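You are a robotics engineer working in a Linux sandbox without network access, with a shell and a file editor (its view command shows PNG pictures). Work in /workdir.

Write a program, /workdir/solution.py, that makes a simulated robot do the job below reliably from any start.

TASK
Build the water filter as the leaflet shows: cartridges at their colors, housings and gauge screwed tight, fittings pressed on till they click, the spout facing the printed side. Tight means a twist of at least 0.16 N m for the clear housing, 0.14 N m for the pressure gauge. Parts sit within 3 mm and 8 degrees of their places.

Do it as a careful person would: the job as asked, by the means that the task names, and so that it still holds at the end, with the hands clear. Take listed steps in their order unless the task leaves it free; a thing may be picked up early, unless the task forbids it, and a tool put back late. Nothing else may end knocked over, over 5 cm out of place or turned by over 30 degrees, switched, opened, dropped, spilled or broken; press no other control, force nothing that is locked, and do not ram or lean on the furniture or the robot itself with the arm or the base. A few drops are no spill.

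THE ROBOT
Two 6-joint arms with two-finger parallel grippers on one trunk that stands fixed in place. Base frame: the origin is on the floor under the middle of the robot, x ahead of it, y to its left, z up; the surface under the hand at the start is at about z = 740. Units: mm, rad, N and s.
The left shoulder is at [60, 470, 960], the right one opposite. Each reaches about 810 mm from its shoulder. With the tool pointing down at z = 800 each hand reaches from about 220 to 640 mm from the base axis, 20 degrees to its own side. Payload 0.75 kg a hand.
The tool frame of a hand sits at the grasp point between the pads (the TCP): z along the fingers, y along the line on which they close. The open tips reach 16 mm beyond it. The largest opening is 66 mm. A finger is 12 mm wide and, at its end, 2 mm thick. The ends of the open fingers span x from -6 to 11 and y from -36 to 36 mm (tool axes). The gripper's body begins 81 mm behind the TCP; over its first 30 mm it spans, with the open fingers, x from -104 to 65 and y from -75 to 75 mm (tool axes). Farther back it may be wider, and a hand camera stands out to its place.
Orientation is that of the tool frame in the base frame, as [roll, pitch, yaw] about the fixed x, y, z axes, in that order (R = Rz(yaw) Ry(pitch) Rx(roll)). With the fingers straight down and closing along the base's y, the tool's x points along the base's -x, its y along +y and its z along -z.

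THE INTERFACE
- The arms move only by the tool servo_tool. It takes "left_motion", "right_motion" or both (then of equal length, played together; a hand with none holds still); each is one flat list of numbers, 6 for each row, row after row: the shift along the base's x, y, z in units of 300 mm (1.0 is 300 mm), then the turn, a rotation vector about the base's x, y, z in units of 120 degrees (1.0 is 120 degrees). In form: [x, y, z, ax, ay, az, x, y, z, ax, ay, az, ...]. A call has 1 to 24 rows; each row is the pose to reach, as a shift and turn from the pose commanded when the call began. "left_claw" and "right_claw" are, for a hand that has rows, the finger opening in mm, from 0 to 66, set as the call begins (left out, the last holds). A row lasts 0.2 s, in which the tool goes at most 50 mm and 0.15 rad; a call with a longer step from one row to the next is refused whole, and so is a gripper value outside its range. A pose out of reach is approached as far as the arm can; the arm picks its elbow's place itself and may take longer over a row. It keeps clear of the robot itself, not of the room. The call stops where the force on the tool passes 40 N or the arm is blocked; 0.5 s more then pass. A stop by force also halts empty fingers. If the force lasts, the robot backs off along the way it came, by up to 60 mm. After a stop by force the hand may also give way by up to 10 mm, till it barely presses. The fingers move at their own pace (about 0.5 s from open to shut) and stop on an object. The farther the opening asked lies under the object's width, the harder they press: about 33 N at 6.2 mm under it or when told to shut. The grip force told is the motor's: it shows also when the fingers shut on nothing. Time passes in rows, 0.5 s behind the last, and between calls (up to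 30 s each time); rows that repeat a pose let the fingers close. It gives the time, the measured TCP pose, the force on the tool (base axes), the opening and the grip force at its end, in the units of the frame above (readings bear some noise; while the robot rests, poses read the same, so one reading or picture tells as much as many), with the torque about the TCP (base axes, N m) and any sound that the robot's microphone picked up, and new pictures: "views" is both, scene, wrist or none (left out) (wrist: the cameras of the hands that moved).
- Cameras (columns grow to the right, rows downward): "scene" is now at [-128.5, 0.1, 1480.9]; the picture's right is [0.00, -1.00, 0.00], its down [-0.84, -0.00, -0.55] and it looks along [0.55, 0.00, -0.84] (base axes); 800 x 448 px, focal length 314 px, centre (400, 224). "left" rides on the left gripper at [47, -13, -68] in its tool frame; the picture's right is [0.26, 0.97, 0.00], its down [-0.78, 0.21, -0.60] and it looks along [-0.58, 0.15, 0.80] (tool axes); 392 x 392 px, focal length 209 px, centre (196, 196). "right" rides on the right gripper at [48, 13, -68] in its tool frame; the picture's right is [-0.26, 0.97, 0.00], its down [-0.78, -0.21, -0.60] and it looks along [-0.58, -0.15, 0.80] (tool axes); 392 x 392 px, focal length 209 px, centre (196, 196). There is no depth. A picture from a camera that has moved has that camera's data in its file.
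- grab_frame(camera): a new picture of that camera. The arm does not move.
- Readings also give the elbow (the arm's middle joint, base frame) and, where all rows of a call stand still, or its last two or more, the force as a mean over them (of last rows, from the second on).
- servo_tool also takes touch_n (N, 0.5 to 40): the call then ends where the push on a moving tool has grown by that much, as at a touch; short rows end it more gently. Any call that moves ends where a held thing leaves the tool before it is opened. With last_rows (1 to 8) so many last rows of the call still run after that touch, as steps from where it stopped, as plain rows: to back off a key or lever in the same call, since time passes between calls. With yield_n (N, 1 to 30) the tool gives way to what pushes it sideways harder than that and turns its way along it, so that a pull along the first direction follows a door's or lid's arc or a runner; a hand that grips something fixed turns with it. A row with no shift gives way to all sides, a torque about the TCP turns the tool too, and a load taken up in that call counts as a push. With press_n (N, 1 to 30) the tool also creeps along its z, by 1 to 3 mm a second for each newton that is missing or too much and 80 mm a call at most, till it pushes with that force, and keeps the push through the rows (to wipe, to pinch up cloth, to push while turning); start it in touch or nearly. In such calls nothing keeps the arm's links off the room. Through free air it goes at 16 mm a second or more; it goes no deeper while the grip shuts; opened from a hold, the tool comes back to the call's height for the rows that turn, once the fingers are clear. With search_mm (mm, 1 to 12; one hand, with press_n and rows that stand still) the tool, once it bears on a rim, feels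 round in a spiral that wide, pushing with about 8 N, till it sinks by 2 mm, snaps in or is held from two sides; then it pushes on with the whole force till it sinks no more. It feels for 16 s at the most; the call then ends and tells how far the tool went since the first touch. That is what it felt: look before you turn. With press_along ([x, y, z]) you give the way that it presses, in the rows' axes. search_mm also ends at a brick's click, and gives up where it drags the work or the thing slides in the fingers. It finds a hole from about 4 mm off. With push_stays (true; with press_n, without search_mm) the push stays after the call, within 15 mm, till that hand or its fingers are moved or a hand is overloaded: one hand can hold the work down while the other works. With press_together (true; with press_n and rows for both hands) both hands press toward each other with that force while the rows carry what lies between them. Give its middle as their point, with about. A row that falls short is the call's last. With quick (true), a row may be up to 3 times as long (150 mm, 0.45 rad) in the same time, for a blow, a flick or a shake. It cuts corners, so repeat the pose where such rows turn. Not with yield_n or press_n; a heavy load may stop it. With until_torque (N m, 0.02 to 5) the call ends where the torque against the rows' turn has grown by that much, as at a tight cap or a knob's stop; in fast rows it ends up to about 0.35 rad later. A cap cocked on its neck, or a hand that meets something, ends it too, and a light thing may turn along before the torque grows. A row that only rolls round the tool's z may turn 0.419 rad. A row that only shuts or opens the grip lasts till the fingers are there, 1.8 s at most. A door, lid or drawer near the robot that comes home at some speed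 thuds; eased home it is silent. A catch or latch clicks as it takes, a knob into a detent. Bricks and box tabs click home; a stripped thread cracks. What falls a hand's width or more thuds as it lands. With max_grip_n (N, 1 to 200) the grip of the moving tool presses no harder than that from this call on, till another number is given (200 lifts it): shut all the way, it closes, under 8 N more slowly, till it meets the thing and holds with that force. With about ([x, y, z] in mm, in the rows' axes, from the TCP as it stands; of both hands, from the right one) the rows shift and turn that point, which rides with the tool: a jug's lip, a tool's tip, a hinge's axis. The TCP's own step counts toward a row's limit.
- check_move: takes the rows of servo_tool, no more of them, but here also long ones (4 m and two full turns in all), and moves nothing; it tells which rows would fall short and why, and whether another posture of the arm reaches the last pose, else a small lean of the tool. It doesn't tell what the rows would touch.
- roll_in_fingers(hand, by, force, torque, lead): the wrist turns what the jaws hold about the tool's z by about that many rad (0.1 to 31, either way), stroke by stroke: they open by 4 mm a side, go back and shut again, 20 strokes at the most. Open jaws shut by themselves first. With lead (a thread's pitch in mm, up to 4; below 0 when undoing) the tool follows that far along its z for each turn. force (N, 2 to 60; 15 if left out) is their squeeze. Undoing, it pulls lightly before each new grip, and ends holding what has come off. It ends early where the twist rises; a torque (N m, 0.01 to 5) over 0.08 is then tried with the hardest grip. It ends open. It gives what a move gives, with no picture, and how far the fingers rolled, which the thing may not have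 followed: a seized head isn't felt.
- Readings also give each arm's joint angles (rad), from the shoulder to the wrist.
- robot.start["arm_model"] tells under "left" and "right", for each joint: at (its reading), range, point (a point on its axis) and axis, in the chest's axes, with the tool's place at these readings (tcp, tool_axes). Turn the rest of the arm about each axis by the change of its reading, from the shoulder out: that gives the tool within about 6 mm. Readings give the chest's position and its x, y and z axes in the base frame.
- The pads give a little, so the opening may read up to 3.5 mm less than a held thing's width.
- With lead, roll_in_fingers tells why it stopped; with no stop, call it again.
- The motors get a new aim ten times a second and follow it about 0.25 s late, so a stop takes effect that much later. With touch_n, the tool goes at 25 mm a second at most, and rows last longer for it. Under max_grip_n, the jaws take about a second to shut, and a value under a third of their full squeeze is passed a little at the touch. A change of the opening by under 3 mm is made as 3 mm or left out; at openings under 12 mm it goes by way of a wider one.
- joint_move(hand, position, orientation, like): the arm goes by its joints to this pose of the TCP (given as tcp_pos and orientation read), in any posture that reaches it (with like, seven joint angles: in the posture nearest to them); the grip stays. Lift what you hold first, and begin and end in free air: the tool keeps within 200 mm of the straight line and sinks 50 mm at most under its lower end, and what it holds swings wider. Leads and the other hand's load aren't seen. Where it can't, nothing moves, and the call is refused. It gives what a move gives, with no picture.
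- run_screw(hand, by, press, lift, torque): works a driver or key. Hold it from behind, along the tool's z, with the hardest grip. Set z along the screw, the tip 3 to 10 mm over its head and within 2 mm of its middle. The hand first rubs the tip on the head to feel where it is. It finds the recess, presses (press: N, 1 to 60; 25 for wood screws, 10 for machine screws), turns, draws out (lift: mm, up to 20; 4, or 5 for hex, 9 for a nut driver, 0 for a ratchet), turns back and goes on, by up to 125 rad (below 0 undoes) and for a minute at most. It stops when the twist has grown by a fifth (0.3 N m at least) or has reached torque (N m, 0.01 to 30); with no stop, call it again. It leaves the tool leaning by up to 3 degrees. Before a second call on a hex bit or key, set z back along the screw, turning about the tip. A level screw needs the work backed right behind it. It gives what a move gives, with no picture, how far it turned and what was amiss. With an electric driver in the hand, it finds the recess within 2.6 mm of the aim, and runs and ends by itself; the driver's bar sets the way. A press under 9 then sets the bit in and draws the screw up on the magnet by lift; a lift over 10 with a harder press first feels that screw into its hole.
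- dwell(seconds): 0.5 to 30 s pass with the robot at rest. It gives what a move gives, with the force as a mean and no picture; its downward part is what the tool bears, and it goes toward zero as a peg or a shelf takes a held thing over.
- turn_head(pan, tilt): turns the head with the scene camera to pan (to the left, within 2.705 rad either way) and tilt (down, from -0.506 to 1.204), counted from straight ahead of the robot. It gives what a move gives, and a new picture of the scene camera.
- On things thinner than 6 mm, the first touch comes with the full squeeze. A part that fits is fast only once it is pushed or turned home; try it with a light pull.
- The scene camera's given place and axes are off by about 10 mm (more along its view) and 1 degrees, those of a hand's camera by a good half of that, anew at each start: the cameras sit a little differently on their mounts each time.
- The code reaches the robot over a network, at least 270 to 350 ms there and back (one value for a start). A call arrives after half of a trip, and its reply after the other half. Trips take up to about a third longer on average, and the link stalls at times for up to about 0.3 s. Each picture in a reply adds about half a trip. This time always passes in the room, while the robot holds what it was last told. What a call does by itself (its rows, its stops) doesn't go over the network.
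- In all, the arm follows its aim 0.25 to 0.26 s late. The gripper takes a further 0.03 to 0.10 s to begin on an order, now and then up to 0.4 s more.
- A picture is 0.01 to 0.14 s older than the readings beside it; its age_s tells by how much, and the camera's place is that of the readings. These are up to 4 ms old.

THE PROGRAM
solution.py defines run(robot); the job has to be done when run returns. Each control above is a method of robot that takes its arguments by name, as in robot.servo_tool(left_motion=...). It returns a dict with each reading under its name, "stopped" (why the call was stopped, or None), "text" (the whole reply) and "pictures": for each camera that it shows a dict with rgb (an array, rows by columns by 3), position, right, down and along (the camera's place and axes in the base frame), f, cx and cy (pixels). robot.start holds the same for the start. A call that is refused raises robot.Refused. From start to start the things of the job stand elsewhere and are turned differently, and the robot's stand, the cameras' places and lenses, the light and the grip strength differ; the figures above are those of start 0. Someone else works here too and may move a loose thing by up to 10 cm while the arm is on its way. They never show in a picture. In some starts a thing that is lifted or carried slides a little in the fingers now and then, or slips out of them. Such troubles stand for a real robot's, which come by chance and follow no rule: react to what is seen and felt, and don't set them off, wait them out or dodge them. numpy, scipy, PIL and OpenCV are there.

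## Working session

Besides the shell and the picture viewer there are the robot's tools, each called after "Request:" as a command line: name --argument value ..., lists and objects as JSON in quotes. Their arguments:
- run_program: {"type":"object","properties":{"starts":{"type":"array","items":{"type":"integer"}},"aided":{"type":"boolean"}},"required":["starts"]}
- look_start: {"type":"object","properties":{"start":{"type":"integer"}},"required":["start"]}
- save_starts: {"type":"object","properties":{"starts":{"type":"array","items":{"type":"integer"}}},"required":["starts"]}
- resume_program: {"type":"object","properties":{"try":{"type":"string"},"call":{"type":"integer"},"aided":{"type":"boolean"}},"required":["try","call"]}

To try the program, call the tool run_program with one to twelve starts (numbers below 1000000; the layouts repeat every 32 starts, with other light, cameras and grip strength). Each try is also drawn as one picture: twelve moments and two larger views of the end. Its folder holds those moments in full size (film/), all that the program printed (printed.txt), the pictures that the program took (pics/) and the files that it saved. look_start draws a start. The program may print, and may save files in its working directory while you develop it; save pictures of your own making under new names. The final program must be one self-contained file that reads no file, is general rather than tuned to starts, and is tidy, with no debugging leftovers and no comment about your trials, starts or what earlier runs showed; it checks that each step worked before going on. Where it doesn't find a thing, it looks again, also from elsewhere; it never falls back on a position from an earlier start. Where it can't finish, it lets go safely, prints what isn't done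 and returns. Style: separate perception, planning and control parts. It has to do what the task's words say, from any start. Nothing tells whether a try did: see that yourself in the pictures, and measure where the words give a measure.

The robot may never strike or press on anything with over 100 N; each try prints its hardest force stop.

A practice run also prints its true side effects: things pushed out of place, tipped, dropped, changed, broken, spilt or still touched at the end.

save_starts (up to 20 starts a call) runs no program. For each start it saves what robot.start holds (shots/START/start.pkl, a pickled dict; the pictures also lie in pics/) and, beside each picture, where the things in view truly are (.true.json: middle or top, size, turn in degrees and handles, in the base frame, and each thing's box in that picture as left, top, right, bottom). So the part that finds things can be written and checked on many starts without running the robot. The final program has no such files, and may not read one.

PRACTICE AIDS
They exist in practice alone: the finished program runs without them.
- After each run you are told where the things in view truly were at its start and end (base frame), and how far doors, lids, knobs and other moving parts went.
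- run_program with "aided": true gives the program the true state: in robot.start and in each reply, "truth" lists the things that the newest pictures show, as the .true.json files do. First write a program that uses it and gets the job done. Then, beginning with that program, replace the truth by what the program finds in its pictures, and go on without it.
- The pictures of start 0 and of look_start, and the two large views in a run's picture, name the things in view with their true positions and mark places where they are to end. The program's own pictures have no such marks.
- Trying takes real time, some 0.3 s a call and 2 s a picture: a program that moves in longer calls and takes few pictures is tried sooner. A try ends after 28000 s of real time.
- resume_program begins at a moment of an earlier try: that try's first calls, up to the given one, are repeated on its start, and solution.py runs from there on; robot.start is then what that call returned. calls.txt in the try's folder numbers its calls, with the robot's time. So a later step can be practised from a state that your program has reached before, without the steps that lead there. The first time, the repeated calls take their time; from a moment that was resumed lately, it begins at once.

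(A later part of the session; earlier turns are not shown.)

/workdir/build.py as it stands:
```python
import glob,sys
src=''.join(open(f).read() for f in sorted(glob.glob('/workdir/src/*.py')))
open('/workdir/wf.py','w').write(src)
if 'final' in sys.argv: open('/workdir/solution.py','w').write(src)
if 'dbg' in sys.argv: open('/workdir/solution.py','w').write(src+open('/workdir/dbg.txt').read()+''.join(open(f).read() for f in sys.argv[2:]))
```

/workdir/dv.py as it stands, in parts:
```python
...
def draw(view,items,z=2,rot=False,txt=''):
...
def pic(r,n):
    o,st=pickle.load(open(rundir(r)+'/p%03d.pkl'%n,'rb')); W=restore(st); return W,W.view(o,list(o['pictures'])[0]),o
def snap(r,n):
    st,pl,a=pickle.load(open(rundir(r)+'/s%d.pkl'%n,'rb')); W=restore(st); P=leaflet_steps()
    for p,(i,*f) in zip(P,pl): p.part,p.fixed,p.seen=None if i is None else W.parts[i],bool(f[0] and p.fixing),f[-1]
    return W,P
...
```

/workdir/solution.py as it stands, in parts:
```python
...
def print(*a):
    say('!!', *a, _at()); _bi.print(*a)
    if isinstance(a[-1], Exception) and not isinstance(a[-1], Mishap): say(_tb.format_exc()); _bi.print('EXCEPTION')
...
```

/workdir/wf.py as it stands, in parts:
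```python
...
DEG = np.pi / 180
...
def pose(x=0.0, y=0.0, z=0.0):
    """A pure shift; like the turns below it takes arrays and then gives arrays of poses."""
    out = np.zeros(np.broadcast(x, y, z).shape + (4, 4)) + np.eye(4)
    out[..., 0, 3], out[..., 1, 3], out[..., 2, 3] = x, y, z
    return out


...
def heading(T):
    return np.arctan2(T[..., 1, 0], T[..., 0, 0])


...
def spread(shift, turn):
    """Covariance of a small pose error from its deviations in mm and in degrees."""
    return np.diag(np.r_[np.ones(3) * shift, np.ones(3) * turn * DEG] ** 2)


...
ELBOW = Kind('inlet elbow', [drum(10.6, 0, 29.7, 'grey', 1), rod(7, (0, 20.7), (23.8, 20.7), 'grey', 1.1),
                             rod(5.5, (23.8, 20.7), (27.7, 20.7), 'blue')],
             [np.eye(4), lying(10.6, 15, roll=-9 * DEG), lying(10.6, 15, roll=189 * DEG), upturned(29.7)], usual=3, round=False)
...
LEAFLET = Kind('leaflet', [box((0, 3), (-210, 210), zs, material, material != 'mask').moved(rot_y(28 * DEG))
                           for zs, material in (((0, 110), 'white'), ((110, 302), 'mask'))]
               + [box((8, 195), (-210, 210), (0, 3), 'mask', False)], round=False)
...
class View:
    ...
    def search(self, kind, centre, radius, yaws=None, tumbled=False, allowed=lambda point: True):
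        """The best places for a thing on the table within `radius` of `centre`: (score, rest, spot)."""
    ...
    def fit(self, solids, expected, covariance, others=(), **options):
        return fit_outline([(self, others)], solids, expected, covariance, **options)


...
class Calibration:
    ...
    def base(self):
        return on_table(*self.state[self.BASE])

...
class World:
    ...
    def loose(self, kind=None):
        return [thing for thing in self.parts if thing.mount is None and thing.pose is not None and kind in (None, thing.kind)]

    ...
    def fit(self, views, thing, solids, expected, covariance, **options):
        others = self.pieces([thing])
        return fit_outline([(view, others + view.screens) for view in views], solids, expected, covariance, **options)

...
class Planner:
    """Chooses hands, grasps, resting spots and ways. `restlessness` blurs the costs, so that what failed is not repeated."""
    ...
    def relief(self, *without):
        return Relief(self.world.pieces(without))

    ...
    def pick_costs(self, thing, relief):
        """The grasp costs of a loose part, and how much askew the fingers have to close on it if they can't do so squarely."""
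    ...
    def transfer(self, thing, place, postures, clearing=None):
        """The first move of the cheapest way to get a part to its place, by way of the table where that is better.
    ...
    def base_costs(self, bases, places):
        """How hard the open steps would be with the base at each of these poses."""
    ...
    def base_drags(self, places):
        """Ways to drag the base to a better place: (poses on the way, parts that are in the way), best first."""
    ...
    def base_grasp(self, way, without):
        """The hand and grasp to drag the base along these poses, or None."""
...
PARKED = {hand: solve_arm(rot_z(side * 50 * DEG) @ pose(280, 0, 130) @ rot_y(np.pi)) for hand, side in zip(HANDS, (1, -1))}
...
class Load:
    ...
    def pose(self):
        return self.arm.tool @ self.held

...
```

```bash
cd /workdir; head -50 runs/057_start222/t.txt | cut -c1-200; ls runs | grep -E 'start(30|62|94|126|158|190|222)$'; for r in runs/04*_start30 runs/04*_start62 runs/04*_start94; do grep -E '^  (drag|pick)' $r/t.txt | head -6 | cut -c1-150; done
```

```text
    base p1 share 1.00 n75 moved [-1.2 -3.8  0.4] est-true [12.8 -9. ] 0.3
    discover p1 []
  calibrated {'left': 6, 'right': 6} [36 p13 183s]
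    discover p13 []
    refine p13 inlet elbow r25 ok share 0.97 n35 [ 426.1 -162.9] rest 2 est-true [-5.9 -7.1  1.6] tilt 91/90 Tyaw -41
    refine p13 blue cap r25 ok share 1.00 n39 [385.6 -54. ] rest 0 est-true [ 0.5 -0.   0.5] tilt 0/0
    refine p13 red port cap r25 ok share 1.00 n23 [308.4 -82.9] rest 0 est-true [0.3 0.1 0.5] tilt 0/0
    refine p13 rubber seal r25 ok share 0.85 n44 [662.4 202. ] rest 0 est-true [ 0.2 -0.1  0.5] tilt 0/0
    refine p13 white cartridge r25 ok share 1.00 n67 [558.1 201.8] rest 0 est-true [-0.1 -0.2  0. ] tilt 0/0
    refine p13 orange cartridge r25 ok share 0.97 n78 [406.7 116.9] rest 0 est-true [ 0.6 -0.2  0. ] tilt 0/0
    base p14 share 1.00 n65 moved [ 0.1 -0.1  0. ] est-true [ 3.1 -1. ] -0.0
    refine p15 clear housing r25 ok share 0.76 n104 [ 505.8 -418.4] rest 1 est-true [-1.4 -0.4  0.8] tilt 90/90
    refine p15 clear housing r25 ok share 0.84 n109 [ 641.8 -471.9] rest 1 notruth
    refine p15 green flow knob r25 ok share 0.97 n28 [ 319.4 -376.7] rest 0 est-true [-3.7  0.3  0. ] tilt 0/0
    refine p15 spout r25 ok share 0.65 n70 [ 402.9 -533.3] rest 1 notruth
    refine p16 clear housing r25 ok share 0.91 n41 [ 507.4 -283. ] rest 1 est-true [-1.7 -0.   0.8] tilt 90/90
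    refine p17 black cartridge r25 ok share 0.85 n46 [626.3 277.6] rest 0 est-true [ 0.1 -0.4  0. ] tilt 0/0
    refine p17 rubber seal r25 ok share 0.85 n33 [651.3 425.2] rest 0 est-true [1.2 2.2 0.5] tilt 0/0
    refine p18 blue cap r25 ok share 1.00 n49 [375.7 283.7] rest 0 est-true [ 0.6 -0.4  0.5] tilt 0/0
    refine p18 blue cap r25 ok share 1.00 n47 [522.1 300.3] rest 0 est-true [0.9 0.3 0.5] tilt 0/0
    refine p18 rubber seal r25 ok share 0.79 n31 [312.8 210.2] rest 0 est-true [0.6 1.2 0.5] tilt 0/0
    refine p19 pressure gauge r25 ok share 1.00 n30 [ 323.6 -285.6] rest 0 est-true [-0.5  0.4  0.2] tilt 0/0
    refine p19 clear housing r3 ok share 0.83 n57 [ 507.7 -282.7] rest 1 est-true [-1.4  0.3  0.8] tilt 90/90
STEP inlet elbow    [57 p19 339s]
    base p20 share 1.00 n67 moved [ 0.1 -0.   0. ] est-true [ 3.1 -1.1] -0.0
    refine p21 blue cap r2 ok share 1.00 n97 [384.9 -54.3] rest 0 est-true [-0.3 -0.3  0.5] tilt 0/0
    refine p21 red port cap r2 ok share 0.92 n66 [308.3 -82.8] rest 0 est-true [0.2 0.1 0.5] tilt 0/0
    refine p21 inlet elbow r2 ok share 1.00 n57 [ 425.3 -161.7] rest 2 est-true [-6.7 -5.8  1.6] tilt 91/90 Tyaw -41
  pick blue cap left cost 5.1 grasp 8 w 22 lean 10>10 to [610. 540.] rest 0 [64 p21 372s]
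    refine p22 blue cap r5 ok share 1.00 n105 [385.  -54.2] rest 0 est-true [-0.2 -0.2  0.5] tilt 0/0
    glide left -1.9 [ 0.9 -1.2  1.9 -0.2 -0.3 -0.2] F -1.4 [71 p22 378s]
    gripped w 19.9 err [ 0.1  0.1  0.2 -0.2 -0.2  0.2] q [-58.  63.  42.  -0.  66.   7.] [75 p22 382s]
    held p23 blue cap share 0.97 n112 [-1.   0.   0.2  0.1  0.2 -0.1] est-true [-0.4  0.1  3.2] tilt 0/0
    glide left 4.9 [ 0.3 -0.3 -4.9 -0.2  0.1 -0.1] F 4.4 [81 p23 393s]
STEP inlet elbow    [84 p23 396s]
    base p24 share 1.00 n65 moved [ 0. -0. -0.] est-true [ 3.  -1.1] -0.0
    refine p25 red port cap r1 ok share 0.91 n43 [307.7 -82.4] rest 0 est-true [-0.5  0.6  0.5] tilt 0/0
  pick red port cap right cost 2.8 grasp 19 w 20.04826894736544 lean 0>0 to [ 520. -600.] rest 0 [90 p25 437s]
    refine p26 red port cap r5 ok share 0.92 n46 [307.6 -82.3] rest 0 est-true [-0.6  0.6  0.5] tilt 0/0
    glide left -0.1 [ 0.4 -0.5  0.1 -0.1  0.  -0. ] F 0.6 [95 p26 441s]
    gripped w 18.9 err [-0.3  0.2  0.7 -0.   0.2 -0.2] q [58. 38. 92. -0. 49. -4.] [96 p26 443s]
    held p27 red port cap share 0.88 n61 [-0.1 -0.1 -0.7 -0.  -0.2 -0. ] est-true [-1.9 -0.2  2.1] tilt 0/0
    glide left 3.6 [-1.2  0.3 -3.6 -0.   0.1 -0. ] F 3.7 [104 p27 457s]
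STEP inlet elbow    [107 p27 460s]
    base p28 share 1.00 n65 moved [ 0. -0.  0.] est-true [ 3.  -1.2] -0.0
    refine p29 pressure gauge r2 ok share 0.70 n88 [ 323.5 -285.6] rest 0 est-true [-0.7  0.3  0.2] tilt 0/0
    refine p29 green flow knob r3 ok share 0.97 n84 [ 321.3 -376.6] rest 0 est-true [-1.9  0.4  0. ] tilt 0/0
  pick pressure gauge right cost 3.9 grasp 19 w 40.09653789473088 lean 0>0 to [ 310. -480.] rest 0 [112 p29 479s]
    refine p30 pressure gauge r5 ok share 0.69 n93 [ 323.7 -285.6] rest 0 est-true [-0.5  0.3  0.2] tilt 0/0
    glide left 0.6 [ 0.7  0.3 -0.6  0.1 -0.   0.1] F 1.0 [116 p30 483s]
037_start30
038_start62
047_start94
057_start222
  pick orange cartridge left cost 2.5 grasp 19 w 39.69557251578357 lean 0>0 to [370. 540.] rest 0 [61 p19 267s]
  pick white cartridge left cost 2.6 grasp 19 w 39.69557251578357 lean 0>0 to [535. 540.] rest 0 [84 p23 314s]
  pick blue cap left cost 2.6 grasp 7 w 22 lean 0>0 to [310. 420.] rest 0 [107 p27 375s]
  pick blue cap left cost 2.6 grasp 7 w 22 lean 0>0 to [460. 465.] rest 0 [128 p31 412s]
  drag left [542.4 -46.6] [462.4 213.4] turn 0 lean 40 [151 p34 451s]
  drag left [472.8 208.3] [452.8 248.3] turn 0 lean 0 [184 p36 529s]grep: runs/04*_start30/t.txt: No such file or directory
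grep: runs/04*_start62/t.txt: No such file or directory
```

```bash
cd /workdir; cat > t201.py <<'EOF'
from dv import *
W,P=snap('057_start222',57)
pl=Planner(W)
print('base',W.base.pose[:2,3],heading(W.base.pose)/DEG, 'cost',pl.base_costs(W.base.pose[None],P))
print('leaflet',W.leaflet.pose[:2,3],heading(W.leaflet.pose)/DEG,'table',W.table.pose[:2,3])
for t in W.parts: print(t.kind.name,t.pose is not None and t.pose[:2,3],t.rest,t.doubt)
t0=time.time(); D=pl.base_drags(P); print(len(D),time.time()-t0)
for way,bl in D[:40]:
    g=pl.base_grasp(way,bl)
    print(way[-1][:2,3],round(heading(way[-1])/DEG),[b.kind.name for b in bl],pl.base_costs(way[-1][None],P),g and g[0])
e=W.loose(ELBOW)[0]
print('picks',pl.pick_costs(e,pl.relief(e))[0].min((0,2)))
print(pl.transfer(e,P[0],PARKED))
EOF
python3 t201.py
```

```text
base [545.08 -46.03] -92.01817019504236 cost [249.4]
leaflet [480.4  -68.47] -1.9705922687694526 table [606.02 -49.26]
orange cartridge [406.74 116.86] 0 1.8897899715323656
white cartridge [558.11 201.83] 0 1.959778782608589
clear housing [ 441.94 -432.54] 1 1.9216545690192144
clear housing [ 651.35 -536.61] 1 1.9662656985200635
clear housing [ 514.27 -347.76] 1 1.845326329378635
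black cartridge [626.27 277.61] 0 2.0252689374275974
blue cap [385.63 -54.  ] 0 2.1939216976161733
blue cap [375.72 283.68] 0 1.77688290457391
blue cap [522.07 300.31] 0 2.143027658968535
pressure gauge [ 323.62 -285.6 ] 0 1.9588315776794423
green flow knob [ 319.45 -376.7 ] 0 2.5448515987011433
red port cap [308.44 -82.89] 0 2.032927796460982
spout [ 453.28 -497.73] 1 2.4144336325978517
inlet elbow [ 437.2  -173.04] 2 1.8912336710770152
rubber seal [312.78 210.22] 0 1.7847716254907096
rubber seal [651.31 425.22] 0 2.373912276656661
rubber seal [662.37 201.96] 0 2.1112040637611598
0 5.1149797439575195
picks [inf 0.1]
None
```

```bash
cd /workdir; cat src/20_view.py | sed -n '1,330p'
```

```text
# ====================================================================================== perception

# Each material's colour next to that of the table: mean and deviation of (log brightness, red - blue, green excess).
MATERIALS = {
    'wood': ((-0.05, 0.0, 0.0), (0.25, 0.07, 0.025)),
    'white': ((0.70, -0.44, 0.01), (0.22, 0.08, 0.03)),
    'grey': ((0.20, -0.52, 0.0), (0.28, 0.08, 0.03)),
    'black': ((-0.72, -0.34, 0.0), (0.30, 0.12, 0.04)),
    'blue': ((-0.05, -1.35, -0.04), (0.25, 0.25, 0.06)),
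    'red': ((-0.35, 0.55, -0.40), (0.35, 0.18, 0.09)),
    'green': ((-0.25, -0.73, 0.48), (0.33, 0.17, 0.11)),
    'orange': ((0.10, 0.78, 0.06), (0.35, 0.16, 0.06)),
    'brass': ((-0.15, 0.50, 0.22), (0.40, 0.25, 0.08)),
    'gleam': ((0.30, -0.32, 0.02), (0.35, 0.12, 0.03)),
    'mirror': ((0.25, -0.30, 0.02), (0.40, 0.13, 0.03)),
    'clear': ((0.20, -0.36, 0.01), (0.20, 0.09, 0.03)),
}
GLARING = ('white', 'gleam', 'mirror')
COLOUR_AXES = np.array([[1 / 3, 1, -0.5], [1 / 3, 0, 1], [1 / 3, -1, -0.5]], np.float32)
EDGE_WEIGHTS = np.array([0.7, 0.8, 0.9], np.float32)
NEAR_PLANE = 10.0


def colour_of(rgb):
    return np.log(np.asarray(rgb, np.float32) + 12) @ COLOUR_AXES


@dataclass
class Fit:
    """A pose found from an outline, its covariance (own axes), and how much of the outline was really there."""
    pose: np.ndarray
    covariance: np.ndarray
    share: float
    points: int


class View:
    """One picture. `locate` gives its camera's pose; `screens` are (solid, pose) pairs of the robot that may show."""

    def __init__(self, picture, locate, screens):
        self.image = cv2.GaussianBlur(np.asarray(picture['rgb'], np.float32), (0, 0), 0.6)
        self.size = np.array(self.image.shape[1::-1])
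        self.focal, self.centre = picture['f'], np.array([picture['cx'], picture['cy']]) - 0.5
        self.locate, self.camera = locate, locate()
        self._screens = [(solid, self.local(T)) for solid, T in screens]
        self.wood = None
        self.cover, self.known = np.ones(self.image.shape[:2], np.float32), {}
        self._likeness = {}

    @property
    def screens(self):
        return [(solid, self.camera @ T) for solid, T in self._screens]

    def local(self, T):
        return inverse(self.camera) @ T

    def project(self, local_points):
        return local_points[..., :2] / np.maximum(local_points[..., 2:], 1e-6) * self.focal + self.centre

    def pixel(self, points):
        return self.project(carry(inverse(self.camera), points))

    def rays(self, pixels):
        return np.concatenate([(pixels - self.centre) / self.focal, np.ones(pixels.shape[:-1] + (1,))], -1)

    def on_plane(self, pixels, z):
        rays = self.rays(np.asarray(pixels, float)) @ self.camera[:3, :3].T
        return self.camera[:3, 3] + rays * ((z - self.camera[2, 3]) / np.minimum(rays[..., 2:], -1e-3))

    def contains(self, pixels, border=0):
        return ((pixels >= border) & (pixels <= self.size - 1 - border)).all(-1)

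    def contour(self, solid, local_pose):
        """The corners of a solid's silhouette in order: in the camera's frame and in pixels."""
        points = carry(local_pose, solid.vertices)
        front = points[:, 2] >= NEAR_PLANE
        if not front.any():
            return None
        if not front.all():
            a, b = points[front][:, None], points[~front][None]
            cuts = a + (b - a) * (a[..., 2:] - NEAR_PLANE) / (a[..., 2:] - b[..., 2:])
            points = np.vstack([points[front], cuts.reshape(-1, 3)])
        pixels = self.project(points)
        order = cv2.convexHull(pixels.astype(np.float32), returnPoints=False)[:, 0]
        return points[order], pixels[order]

    def sample(self, image, points):
        """The values that an image of this view has where these points show."""
        return image[tuple(np.moveaxis(np.rint(self.pixel(points)).clip(0, self.size - 1).astype(int), -1, 0)[::-1])]

    # ---- regions: which pixels look like a material, and where a shape matches them

    def paint(self, canvas, solid, local_pose, value, shrink=1, corner=(0, 0)):
        contour = self.contour(solid, local_pose)
        if contour is not None:
            pixels = (contour[1] + 0.5) / shrink - 0.5 - corner
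            cv2.fillConvexPoly(canvas, (pixels.clip(-3e4, 3e4) * 16).round().astype(np.int32), value, shift=4)

    def mask(self, pieces, margin=0):
        canvas = np.zeros(self.cover.shape, np.uint8)
        for solid, T in pieces:
            self.paint(canvas, solid, self.local(T), 1)
        return cv2.dilate(canvas, np.ones((2 * margin + 1,) * 2, np.uint8)) > 0

    def ignore(self, mask):
        self.restore(self.cover * ~mask, self.known)

    def discount(self, pieces):
        """Where these pieces show, their own materials are no news."""
        self.restore(self.cover, {material: self.mask([piece for piece in pieces if piece[0].material == material], 2)
                                  for material in MATERIALS})

    def restore(self, cover, known=None):
        self.cover, self.known = cover, known or {}
        self._likeness = {key: value for key, value in self._likeness.items() if key[1] is None}

    @cached_property
    def colours(self):
        return colour_of(self.image)

    def density(self, material):
        mean, deviation = np.array(MATERIALS[material], np.float32)
        off = (self.colours - self.wood - mean) / deviation
        if material in GLARING:
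            off[..., 0] = np.minimum(off[..., 0], 0.5)
        return (1 + (off ** 2).sum(-1) / 12) ** -7.5

    def likeness(self, material, shrink=None):
        """How surely each pixel shows the material; when shrunk, ignored pixels count as nothing."""
        key = material, shrink
        if key not in self._likeness:
            if key == ('any', None):
                self._likeness[key] = np.ones_like(self.cover)
            elif shrink is None:
                own = self.density(material)
                self._likeness[key] = own / (own + (material != 'wood') * self.density('wood') + 0.02)
            else:
                news = np.where(self.known.get(material, False), 0, self.likeness(material) * self.cover)
                self._likeness[key] = cv2.resize(news, None, fx=1 / shrink, fy=1 / shrink, interpolation=cv2.INTER_AREA)
        return self._likeness[key]

    def match(self, solids, T, reach):
        """Slides the shape by up to `reach` pixels; gives the best score (1 is perfect) and the pixel shift."""
        local = self.local(T)
        corners = carry(local, np.vstack([solid.vertices for solid in solids]))
        pixels = self.project(corners).clip(-60, self.size + 60)
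        extent = np.ptp(pixels, axis=0)
        if corners[:, 2].min() < NEAR_PLANE or extent.min() < 1:
            return -1.0, np.zeros(2)
        shrink = 2 ** int(np.clip(np.log2(np.sqrt(extent.prod()) / 28), 0, 3))
        corner = np.floor(pixels.min(0) / shrink).astype(int) - 4
        width, height = (extent / shrink).astype(int) + 10
        materials = sorted({solid.material for solid in solids})
        labels = np.zeros((2 * height, 2 * width), np.uint8)
        centres = carry(T, np.array([solid.vertices.mean(0) for solid in solids]))
        for k in np.lexsort((-length(centres - self.camera[:3, 3]), np.round(centres[:, 2] / 3))):
            self.paint(labels, solids[k], local, materials.index(solids[k].material) + 1, shrink / 2, 2 * corner)
        steps = int(reach / shrink) + 1
        window = (int(width + 2 * steps), int(height + 2 * steps))
        shift = np.array([[1, 0, steps - corner[0]], [0, 1, steps - corner[1]]], float)

        def correlate(image, template):
            small = cv2.resize(4 * template.astype(np.float32), (width, height), interpolation=cv2.INTER_AREA)
            return cv2.matchTemplate(cv2.warpAffine(image, shift, window, flags=cv2.INTER_NEAREST), small, cv2.TM_CCORR)

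        scores, whole = 0.0, np.zeros(labels.shape)
        for k, material in enumerate(materials, 1):
            inside = (labels == k).astype(np.uint8)
            if material != 'mask' and inside.any():
                around = cv2.dilate(inside, np.ones((11, 11), np.uint8)) * (labels == 0)
                weight = np.sqrt(inside.sum())
                scores += correlate(self.likeness(material, shrink),
                                    inside / weight - around * weight / max(around.sum(), 5 * weight))
                whole += inside / weight
        if not whole.any():
            return -1.0, np.zeros(2)
        scores /= 0.2 * whole.sum() + 0.8 * np.maximum(correlate(self.likeness('any', shrink), whole), 0.4 * whole.sum())
        _, best, _, place = cv2.minMaxLoc(scores)
        return best, (np.array(place) - steps) * shrink

    def slide(self, kind, rest, spot, reach):
        """Best match of a thing resting near `spot`: its score and its spot."""
        score, shift = self.match(kind.look(rest), spot @ kind.rests[rest], reach)
        middle = carry(spot @ kind.rests[rest], kind.middle)
        return score, pose(*(self.on_plane(self.pixel(middle) + shift, middle[2]) - middle)) @ spot

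    def search(self, kind, centre, radius, yaws=None, tumbled=False, allowed=lambda point: True):
        """The best places for a thing on the table within `radius` of `centre`: (score, rest, spot)."""
        gap = 0.17 * length(self.camera[:3, 3] - (*centre, TABLE_Z))
        steps = np.arange(-round(radius / gap), round(radius / gap) + 1) * gap
        points = np.array([(centre[0] + dx, centre[1] + dy, TABLE_Z) for dx, dy in product(steps, steps)
                           if np.hypot(dx, dy) <= radius + gap / 2])
        evidence = cv2.dilate(sum(cv2.blur(self.likeness(material, 1), (3, 3)) for material in
                                  {solid.material for solid in kind.solids} - {'mask'}), np.ones((65, 65), np.uint8))
        found = []
        for point, pixel in zip(points, self.pixel(points)):
            if self.contains(pixel, -25) and evidence[tuple(pixel.clip(0, self.size - 1).astype(int)[::-1])] > 0.4:
                reach = self.focal * min(radius, 0.6 * gap) / length(self.camera[:3, 3] - point)
                for rest in range(len(kind.rests) if tumbled else kind.usual):
                    for yaw in kind.yaws(kind.rests[rest]) if yaws is None else yaws:
                        found.append((*self.slide(kind, rest, on_table(*point[:2], yaw), reach), rest))
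        found.sort(key=lambda item: -item[0])
        best = []
        for _, spot, rest in found:
            crowd = sum(length(spot[:2, 3] - other[:2, 3]) < 20 for _, _, other in best)
            if crowd < 4 and len(best) < 24 and length(spot[:2, 3] - centre) < radius + 15 and allowed(spot[:3, 3]):
                score, spot = self.slide(kind, rest, spot, 3)
                best.append((score, rest, spot))
        return sorted(best, key=lambda item: -item[0])

    # ---- edges: the exact pose of a shape from its outline

    def first_hits(self, pieces, pixels):
        """For each pixel the index of the nearest of the pieces (solid, local pose), or -1."""
        rays = self.rays(pixels)
        depth, index = np.full(len(rays), np.inf), np.full(len(rays), -1)
        for k, (solid, T) in enumerate(pieces):
            points = carry(T, solid.vertices)
            flat = points[:, :2] / np.maximum(points[:, 2:], 1e-3)
            near = np.flatnonzero(((rays[:, :2] >= flat.min(0)) & (rays[:, :2] <= flat.max(0))).all(1))
            if len(near):
                normals = solid.planes[:, :3] @ T[:3, :3].T
                slope = rays[near] @ normals.T + 1e-12
                crossing = (normals @ T[:3, 3] - solid.planes[:, 3]) / slope
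                entry = np.where(slope < 0, crossing, 0).max(1)
                hit = (entry < np.where(slope > 0, crossing, np.inf).min(1)) & (entry < depth[near])
                depth[near[hit]], index[near[hit]] = entry[hit], k
        return index

    @staticmethod
    def is_opaque(solid, local_pose):
        """A clear tube mirrors when it is seen at a grazing angle."""
        if solid.material != 'clear':
            return True
        sight, axis = carry(local_pose, solid.vertices.mean(0)), local_pose[:3, :3] @ solid.axis
        return abs(sight @ axis) > 0.8 * length(sight)

    def outline(self, solids, T, others):
        """Visible outline points: in the thing's frame, in pixels, their normals and the colour step across them.

        At the edge of a mirror the step is not known beforehand (NaN).
        """
        local = self.local(T)
        pieces = [(solid, local) for solid in solids if self.is_opaque(solid, local)]
        samples = [(np.zeros(0, int), np.zeros((0, 3)), np.zeros((0, 2)), np.zeros((0, 2)))]
        for k, (solid, _) in enumerate(pieces):
            contour = self.contour(solid, local) if solid.sharp else None
            if contour is None:
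                continue
            corners, pixels = contour
            sides = np.roll(pixels, -1, 0) - pixels
            lengths = length(sides) + 1e-9
            ends = np.cumsum(lengths)
            along = np.arange(1.2, ends[-1], 2.5)
            i = np.searchsorted(ends, along)
            share = (1 - (ends[i] - along) / lengths[i])[:, None]
            a, b = corners[i], np.roll(corners, -1, 0)[i]
            points = ((1 - share) * a / a[:, 2:] + share * b / b[:, 2:]) / ((1 - share) / a[:, 2:] + share / b[:, 2:])
            sample = (np.full(len(i), k), points, pixels[i] + share * sides[i], sides[i, ::-1] * (1, -1) / lengths[i, None])
            samples.append([column[self.contains(sample[2], 4)] for column in sample])
        owner, points, pixels, normals = map(np.concatenate, zip(*samples))
        pieces += [(solid, self.local(place)) for solid, place in others if self.is_opaque(solid, self.local(place))]
        hits = self.first_hits(pieces, np.vstack([pixels + normals * step for step in (-2, -0.7, 0.7, 3)])).reshape(4, -1)
        names = np.array([solid.material for solid, _ in pieces] + ['white' if solids[0].material == 'wood' else 'wood'])
        names = np.where(names == 'clear', 'mirror', names)
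        colours = np.array([MATERIALS.get(name, MATERIALS['wood'])[0] for name in names]) * EDGE_WEIGHTS
        step = colours[hits[2]] - colours[hits[1]]
        mirror = (names[hits[1]] == 'mirror') & (names[hits[2]] != 'mirror')
        good = ((hits[1] == owner) & ((length(step) > 0.15) | mirror) & (names[hits[::2]] == names[hits[1::2]]).all(0)
                & ((names[hits] != 'mask').all(0) | mirror))
        step[mirror] = np.nan
        return carry(inverse(local), points[good]), pixels[good], normals[good], step[good]

    def edge_offsets(self, pixels, normals, steps, reach):
        """How far along each normal the expected colour step really lies, and how clear it is."""
        offsets = np.arange(-reach - 2, reach + 2.01, 0.5)
        grid = pixels[:, None] + normals[:, None] * offsets[:, None]
        grids = [(grid + side * (normals[:, ::-1] * (-1, 1))[:, None]).astype(np.float32) for side in (-1, 0, 1)]
        rgb = sum(cv2.remap(self.image, g[..., 0], g[..., 1], cv2.INTER_LINEAR, borderMode=cv2.BORDER_REPLICATE)
                  for g in grids) / 3
        colours = colour_of(rgb) * EDGE_WEIGHTS
        change, offsets = colours[:, 4:] - colours[:, :-4], offsets[2:-2]
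        size = np.nan_to_num(length(steps), nan=0.45)[:, None]
        wanted = np.where(np.isnan(steps[:, :1]), length(change), np.einsum('nsc,nc->ns', change, steps / size))
        clarity = (wanted - 0.5 * np.sqrt(np.maximum((change ** 2).sum(2) - wanted ** 2, 0))) / size
        peak = (wanted[:, 1:-1] >= wanted[:, 2:]) & (wanted[:, 1:-1] > wanted[:, :-2])
        merit = peak * clarity[:, 1:-1].clip(0, 0.5) * np.exp(-0.8 * (offsets[1:-1] / reach) ** 2)
        rows, best = np.arange(len(pixels)), merit.argmax(1) + 1
        around = rgb[rows[:, None], best[:, None] + np.arange(-1, 6)]
        rise = np.diff(np.einsum('nsc,nc->ns', around, around[:, -1] - around[:, 0])).clip(0) ** 2 + 1e-6
        return (offsets[best] + rise @ np.arange(-1.25, 1.3, 0.5) / rise.sum(1),
                ((clarity[rows, best] * (merit[rows, best - 1] > 0) - 0.06) / 0.2).clip(0, 1))

    def evidence(self, solids, T, others, reach):
        """For each outline point: how it shifts across the outline with the pose, where the edge is, and how clear."""
        points, pixels, normals, steps = self.outline(solids, T, others)
        if len(points) < 6:
            return np.zeros((0, 6)), np.zeros(0), np.zeros(0)
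        local = self.local(T)
        seen = carry(local, points)
        pull = (self.focal / seen[:, 2:] * np.c_[normals, -(normals * seen[:, :2]).sum(1) / seen[:, 2]]) @ local[:3, :3]
        return np.c_[pull, np.cross(points, pull)], *self.edge_offsets(pixels, normals, steps, reach)

    def fit(self, solids, expected, covariance, others=(), **options):
        return fit_outline([(self, others)], solids, expected, covariance, **options)


def fit_outline(sights, solids, expected, covariance, start=None, reaches=(8, 5, 3, 2.5), tries=1, enough=0.88):
    """Fits the outline of solids, given their expected pose and its covariance in their own axes.

    `sights` are views, each with the other pieces that may show in it. While too little of the outline is met, the fit
    starts anew from a jittered pose.
    """
    best, dice = None, np.random.default_rng(0)
    start = expected if start is None else start
    jitter = np.linalg.inv(np.linalg.inv(covariance) + np.linalg.inv(spread(6, 4)))
    for attempt in range(tries):
        offset = dice.multivariate_normal(np.zeros(6), jitter) * (attempt > 0)
        fit = converge(sights, solids, expected, covariance, start @ twist(offset), reaches)
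        if best is None or fit.share > best.share:
            best = fit
        if best.share >= enough:
            break
    return best


def converge(sights, solids, expected, covariance, T, reaches):
    prior = np.linalg.inv(covariance)
```

```bash
cd /workdir; cat > t202.py <<'EOF'
from dv import *
W,v,o=pic('057_start222',14)
W1,v1,o1=pic('057_start222',1) if False else (None,None,None)
found=v.search(LEAFLET,(730,50),300,yaws=np.arange(-40,41,4)*DEG)
for s,r,T in found[:8]:
    f=v.fit(LEAFLET.solids,T,spread((40,40,.1),(.01,.01,5)))
    print(round(s,3),T[:2,3],round(heading(T)/DEG),'fit',f.pose[:2,3],round(heading(f.pose)/DEG),round(f.share,2),f.points)
cv2.imwrite('v/a.png',draw(v,[(LEAFLET.solids,W.leaflet.pose,[])],2))
EOF
python3 t202.py
```

```text
0.628 [ 476.09 -103.69] -4 fit [ 478.88 -108.25] -2 0.53 45
0.627 [489.97 -69.99] 0 fit [480.28 -68.86] -2 0.51 44
0.619 [ 476.09 -103.69] 0 fit [ 478.91 -108.33] -2 0.53 45
0.615 [669.8  -99.98] 4 fit [659.65 -96.93] 4 0.97 75
0.605 [ 476.09 -103.69] -8 fit [ 478.84 -108.31] -2 0.52 44
0.601 [ 491.06 -104.93] 4 fit [ 488.27 -105.92] 2 0.42 36
0.597 [669.8  -99.98] 0 fit [659.65 -96.9 ] 4 0.97 75
0.597 [475.02 -69.15] -4 fit [480.27 -68.77] -2 0.51 44
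```

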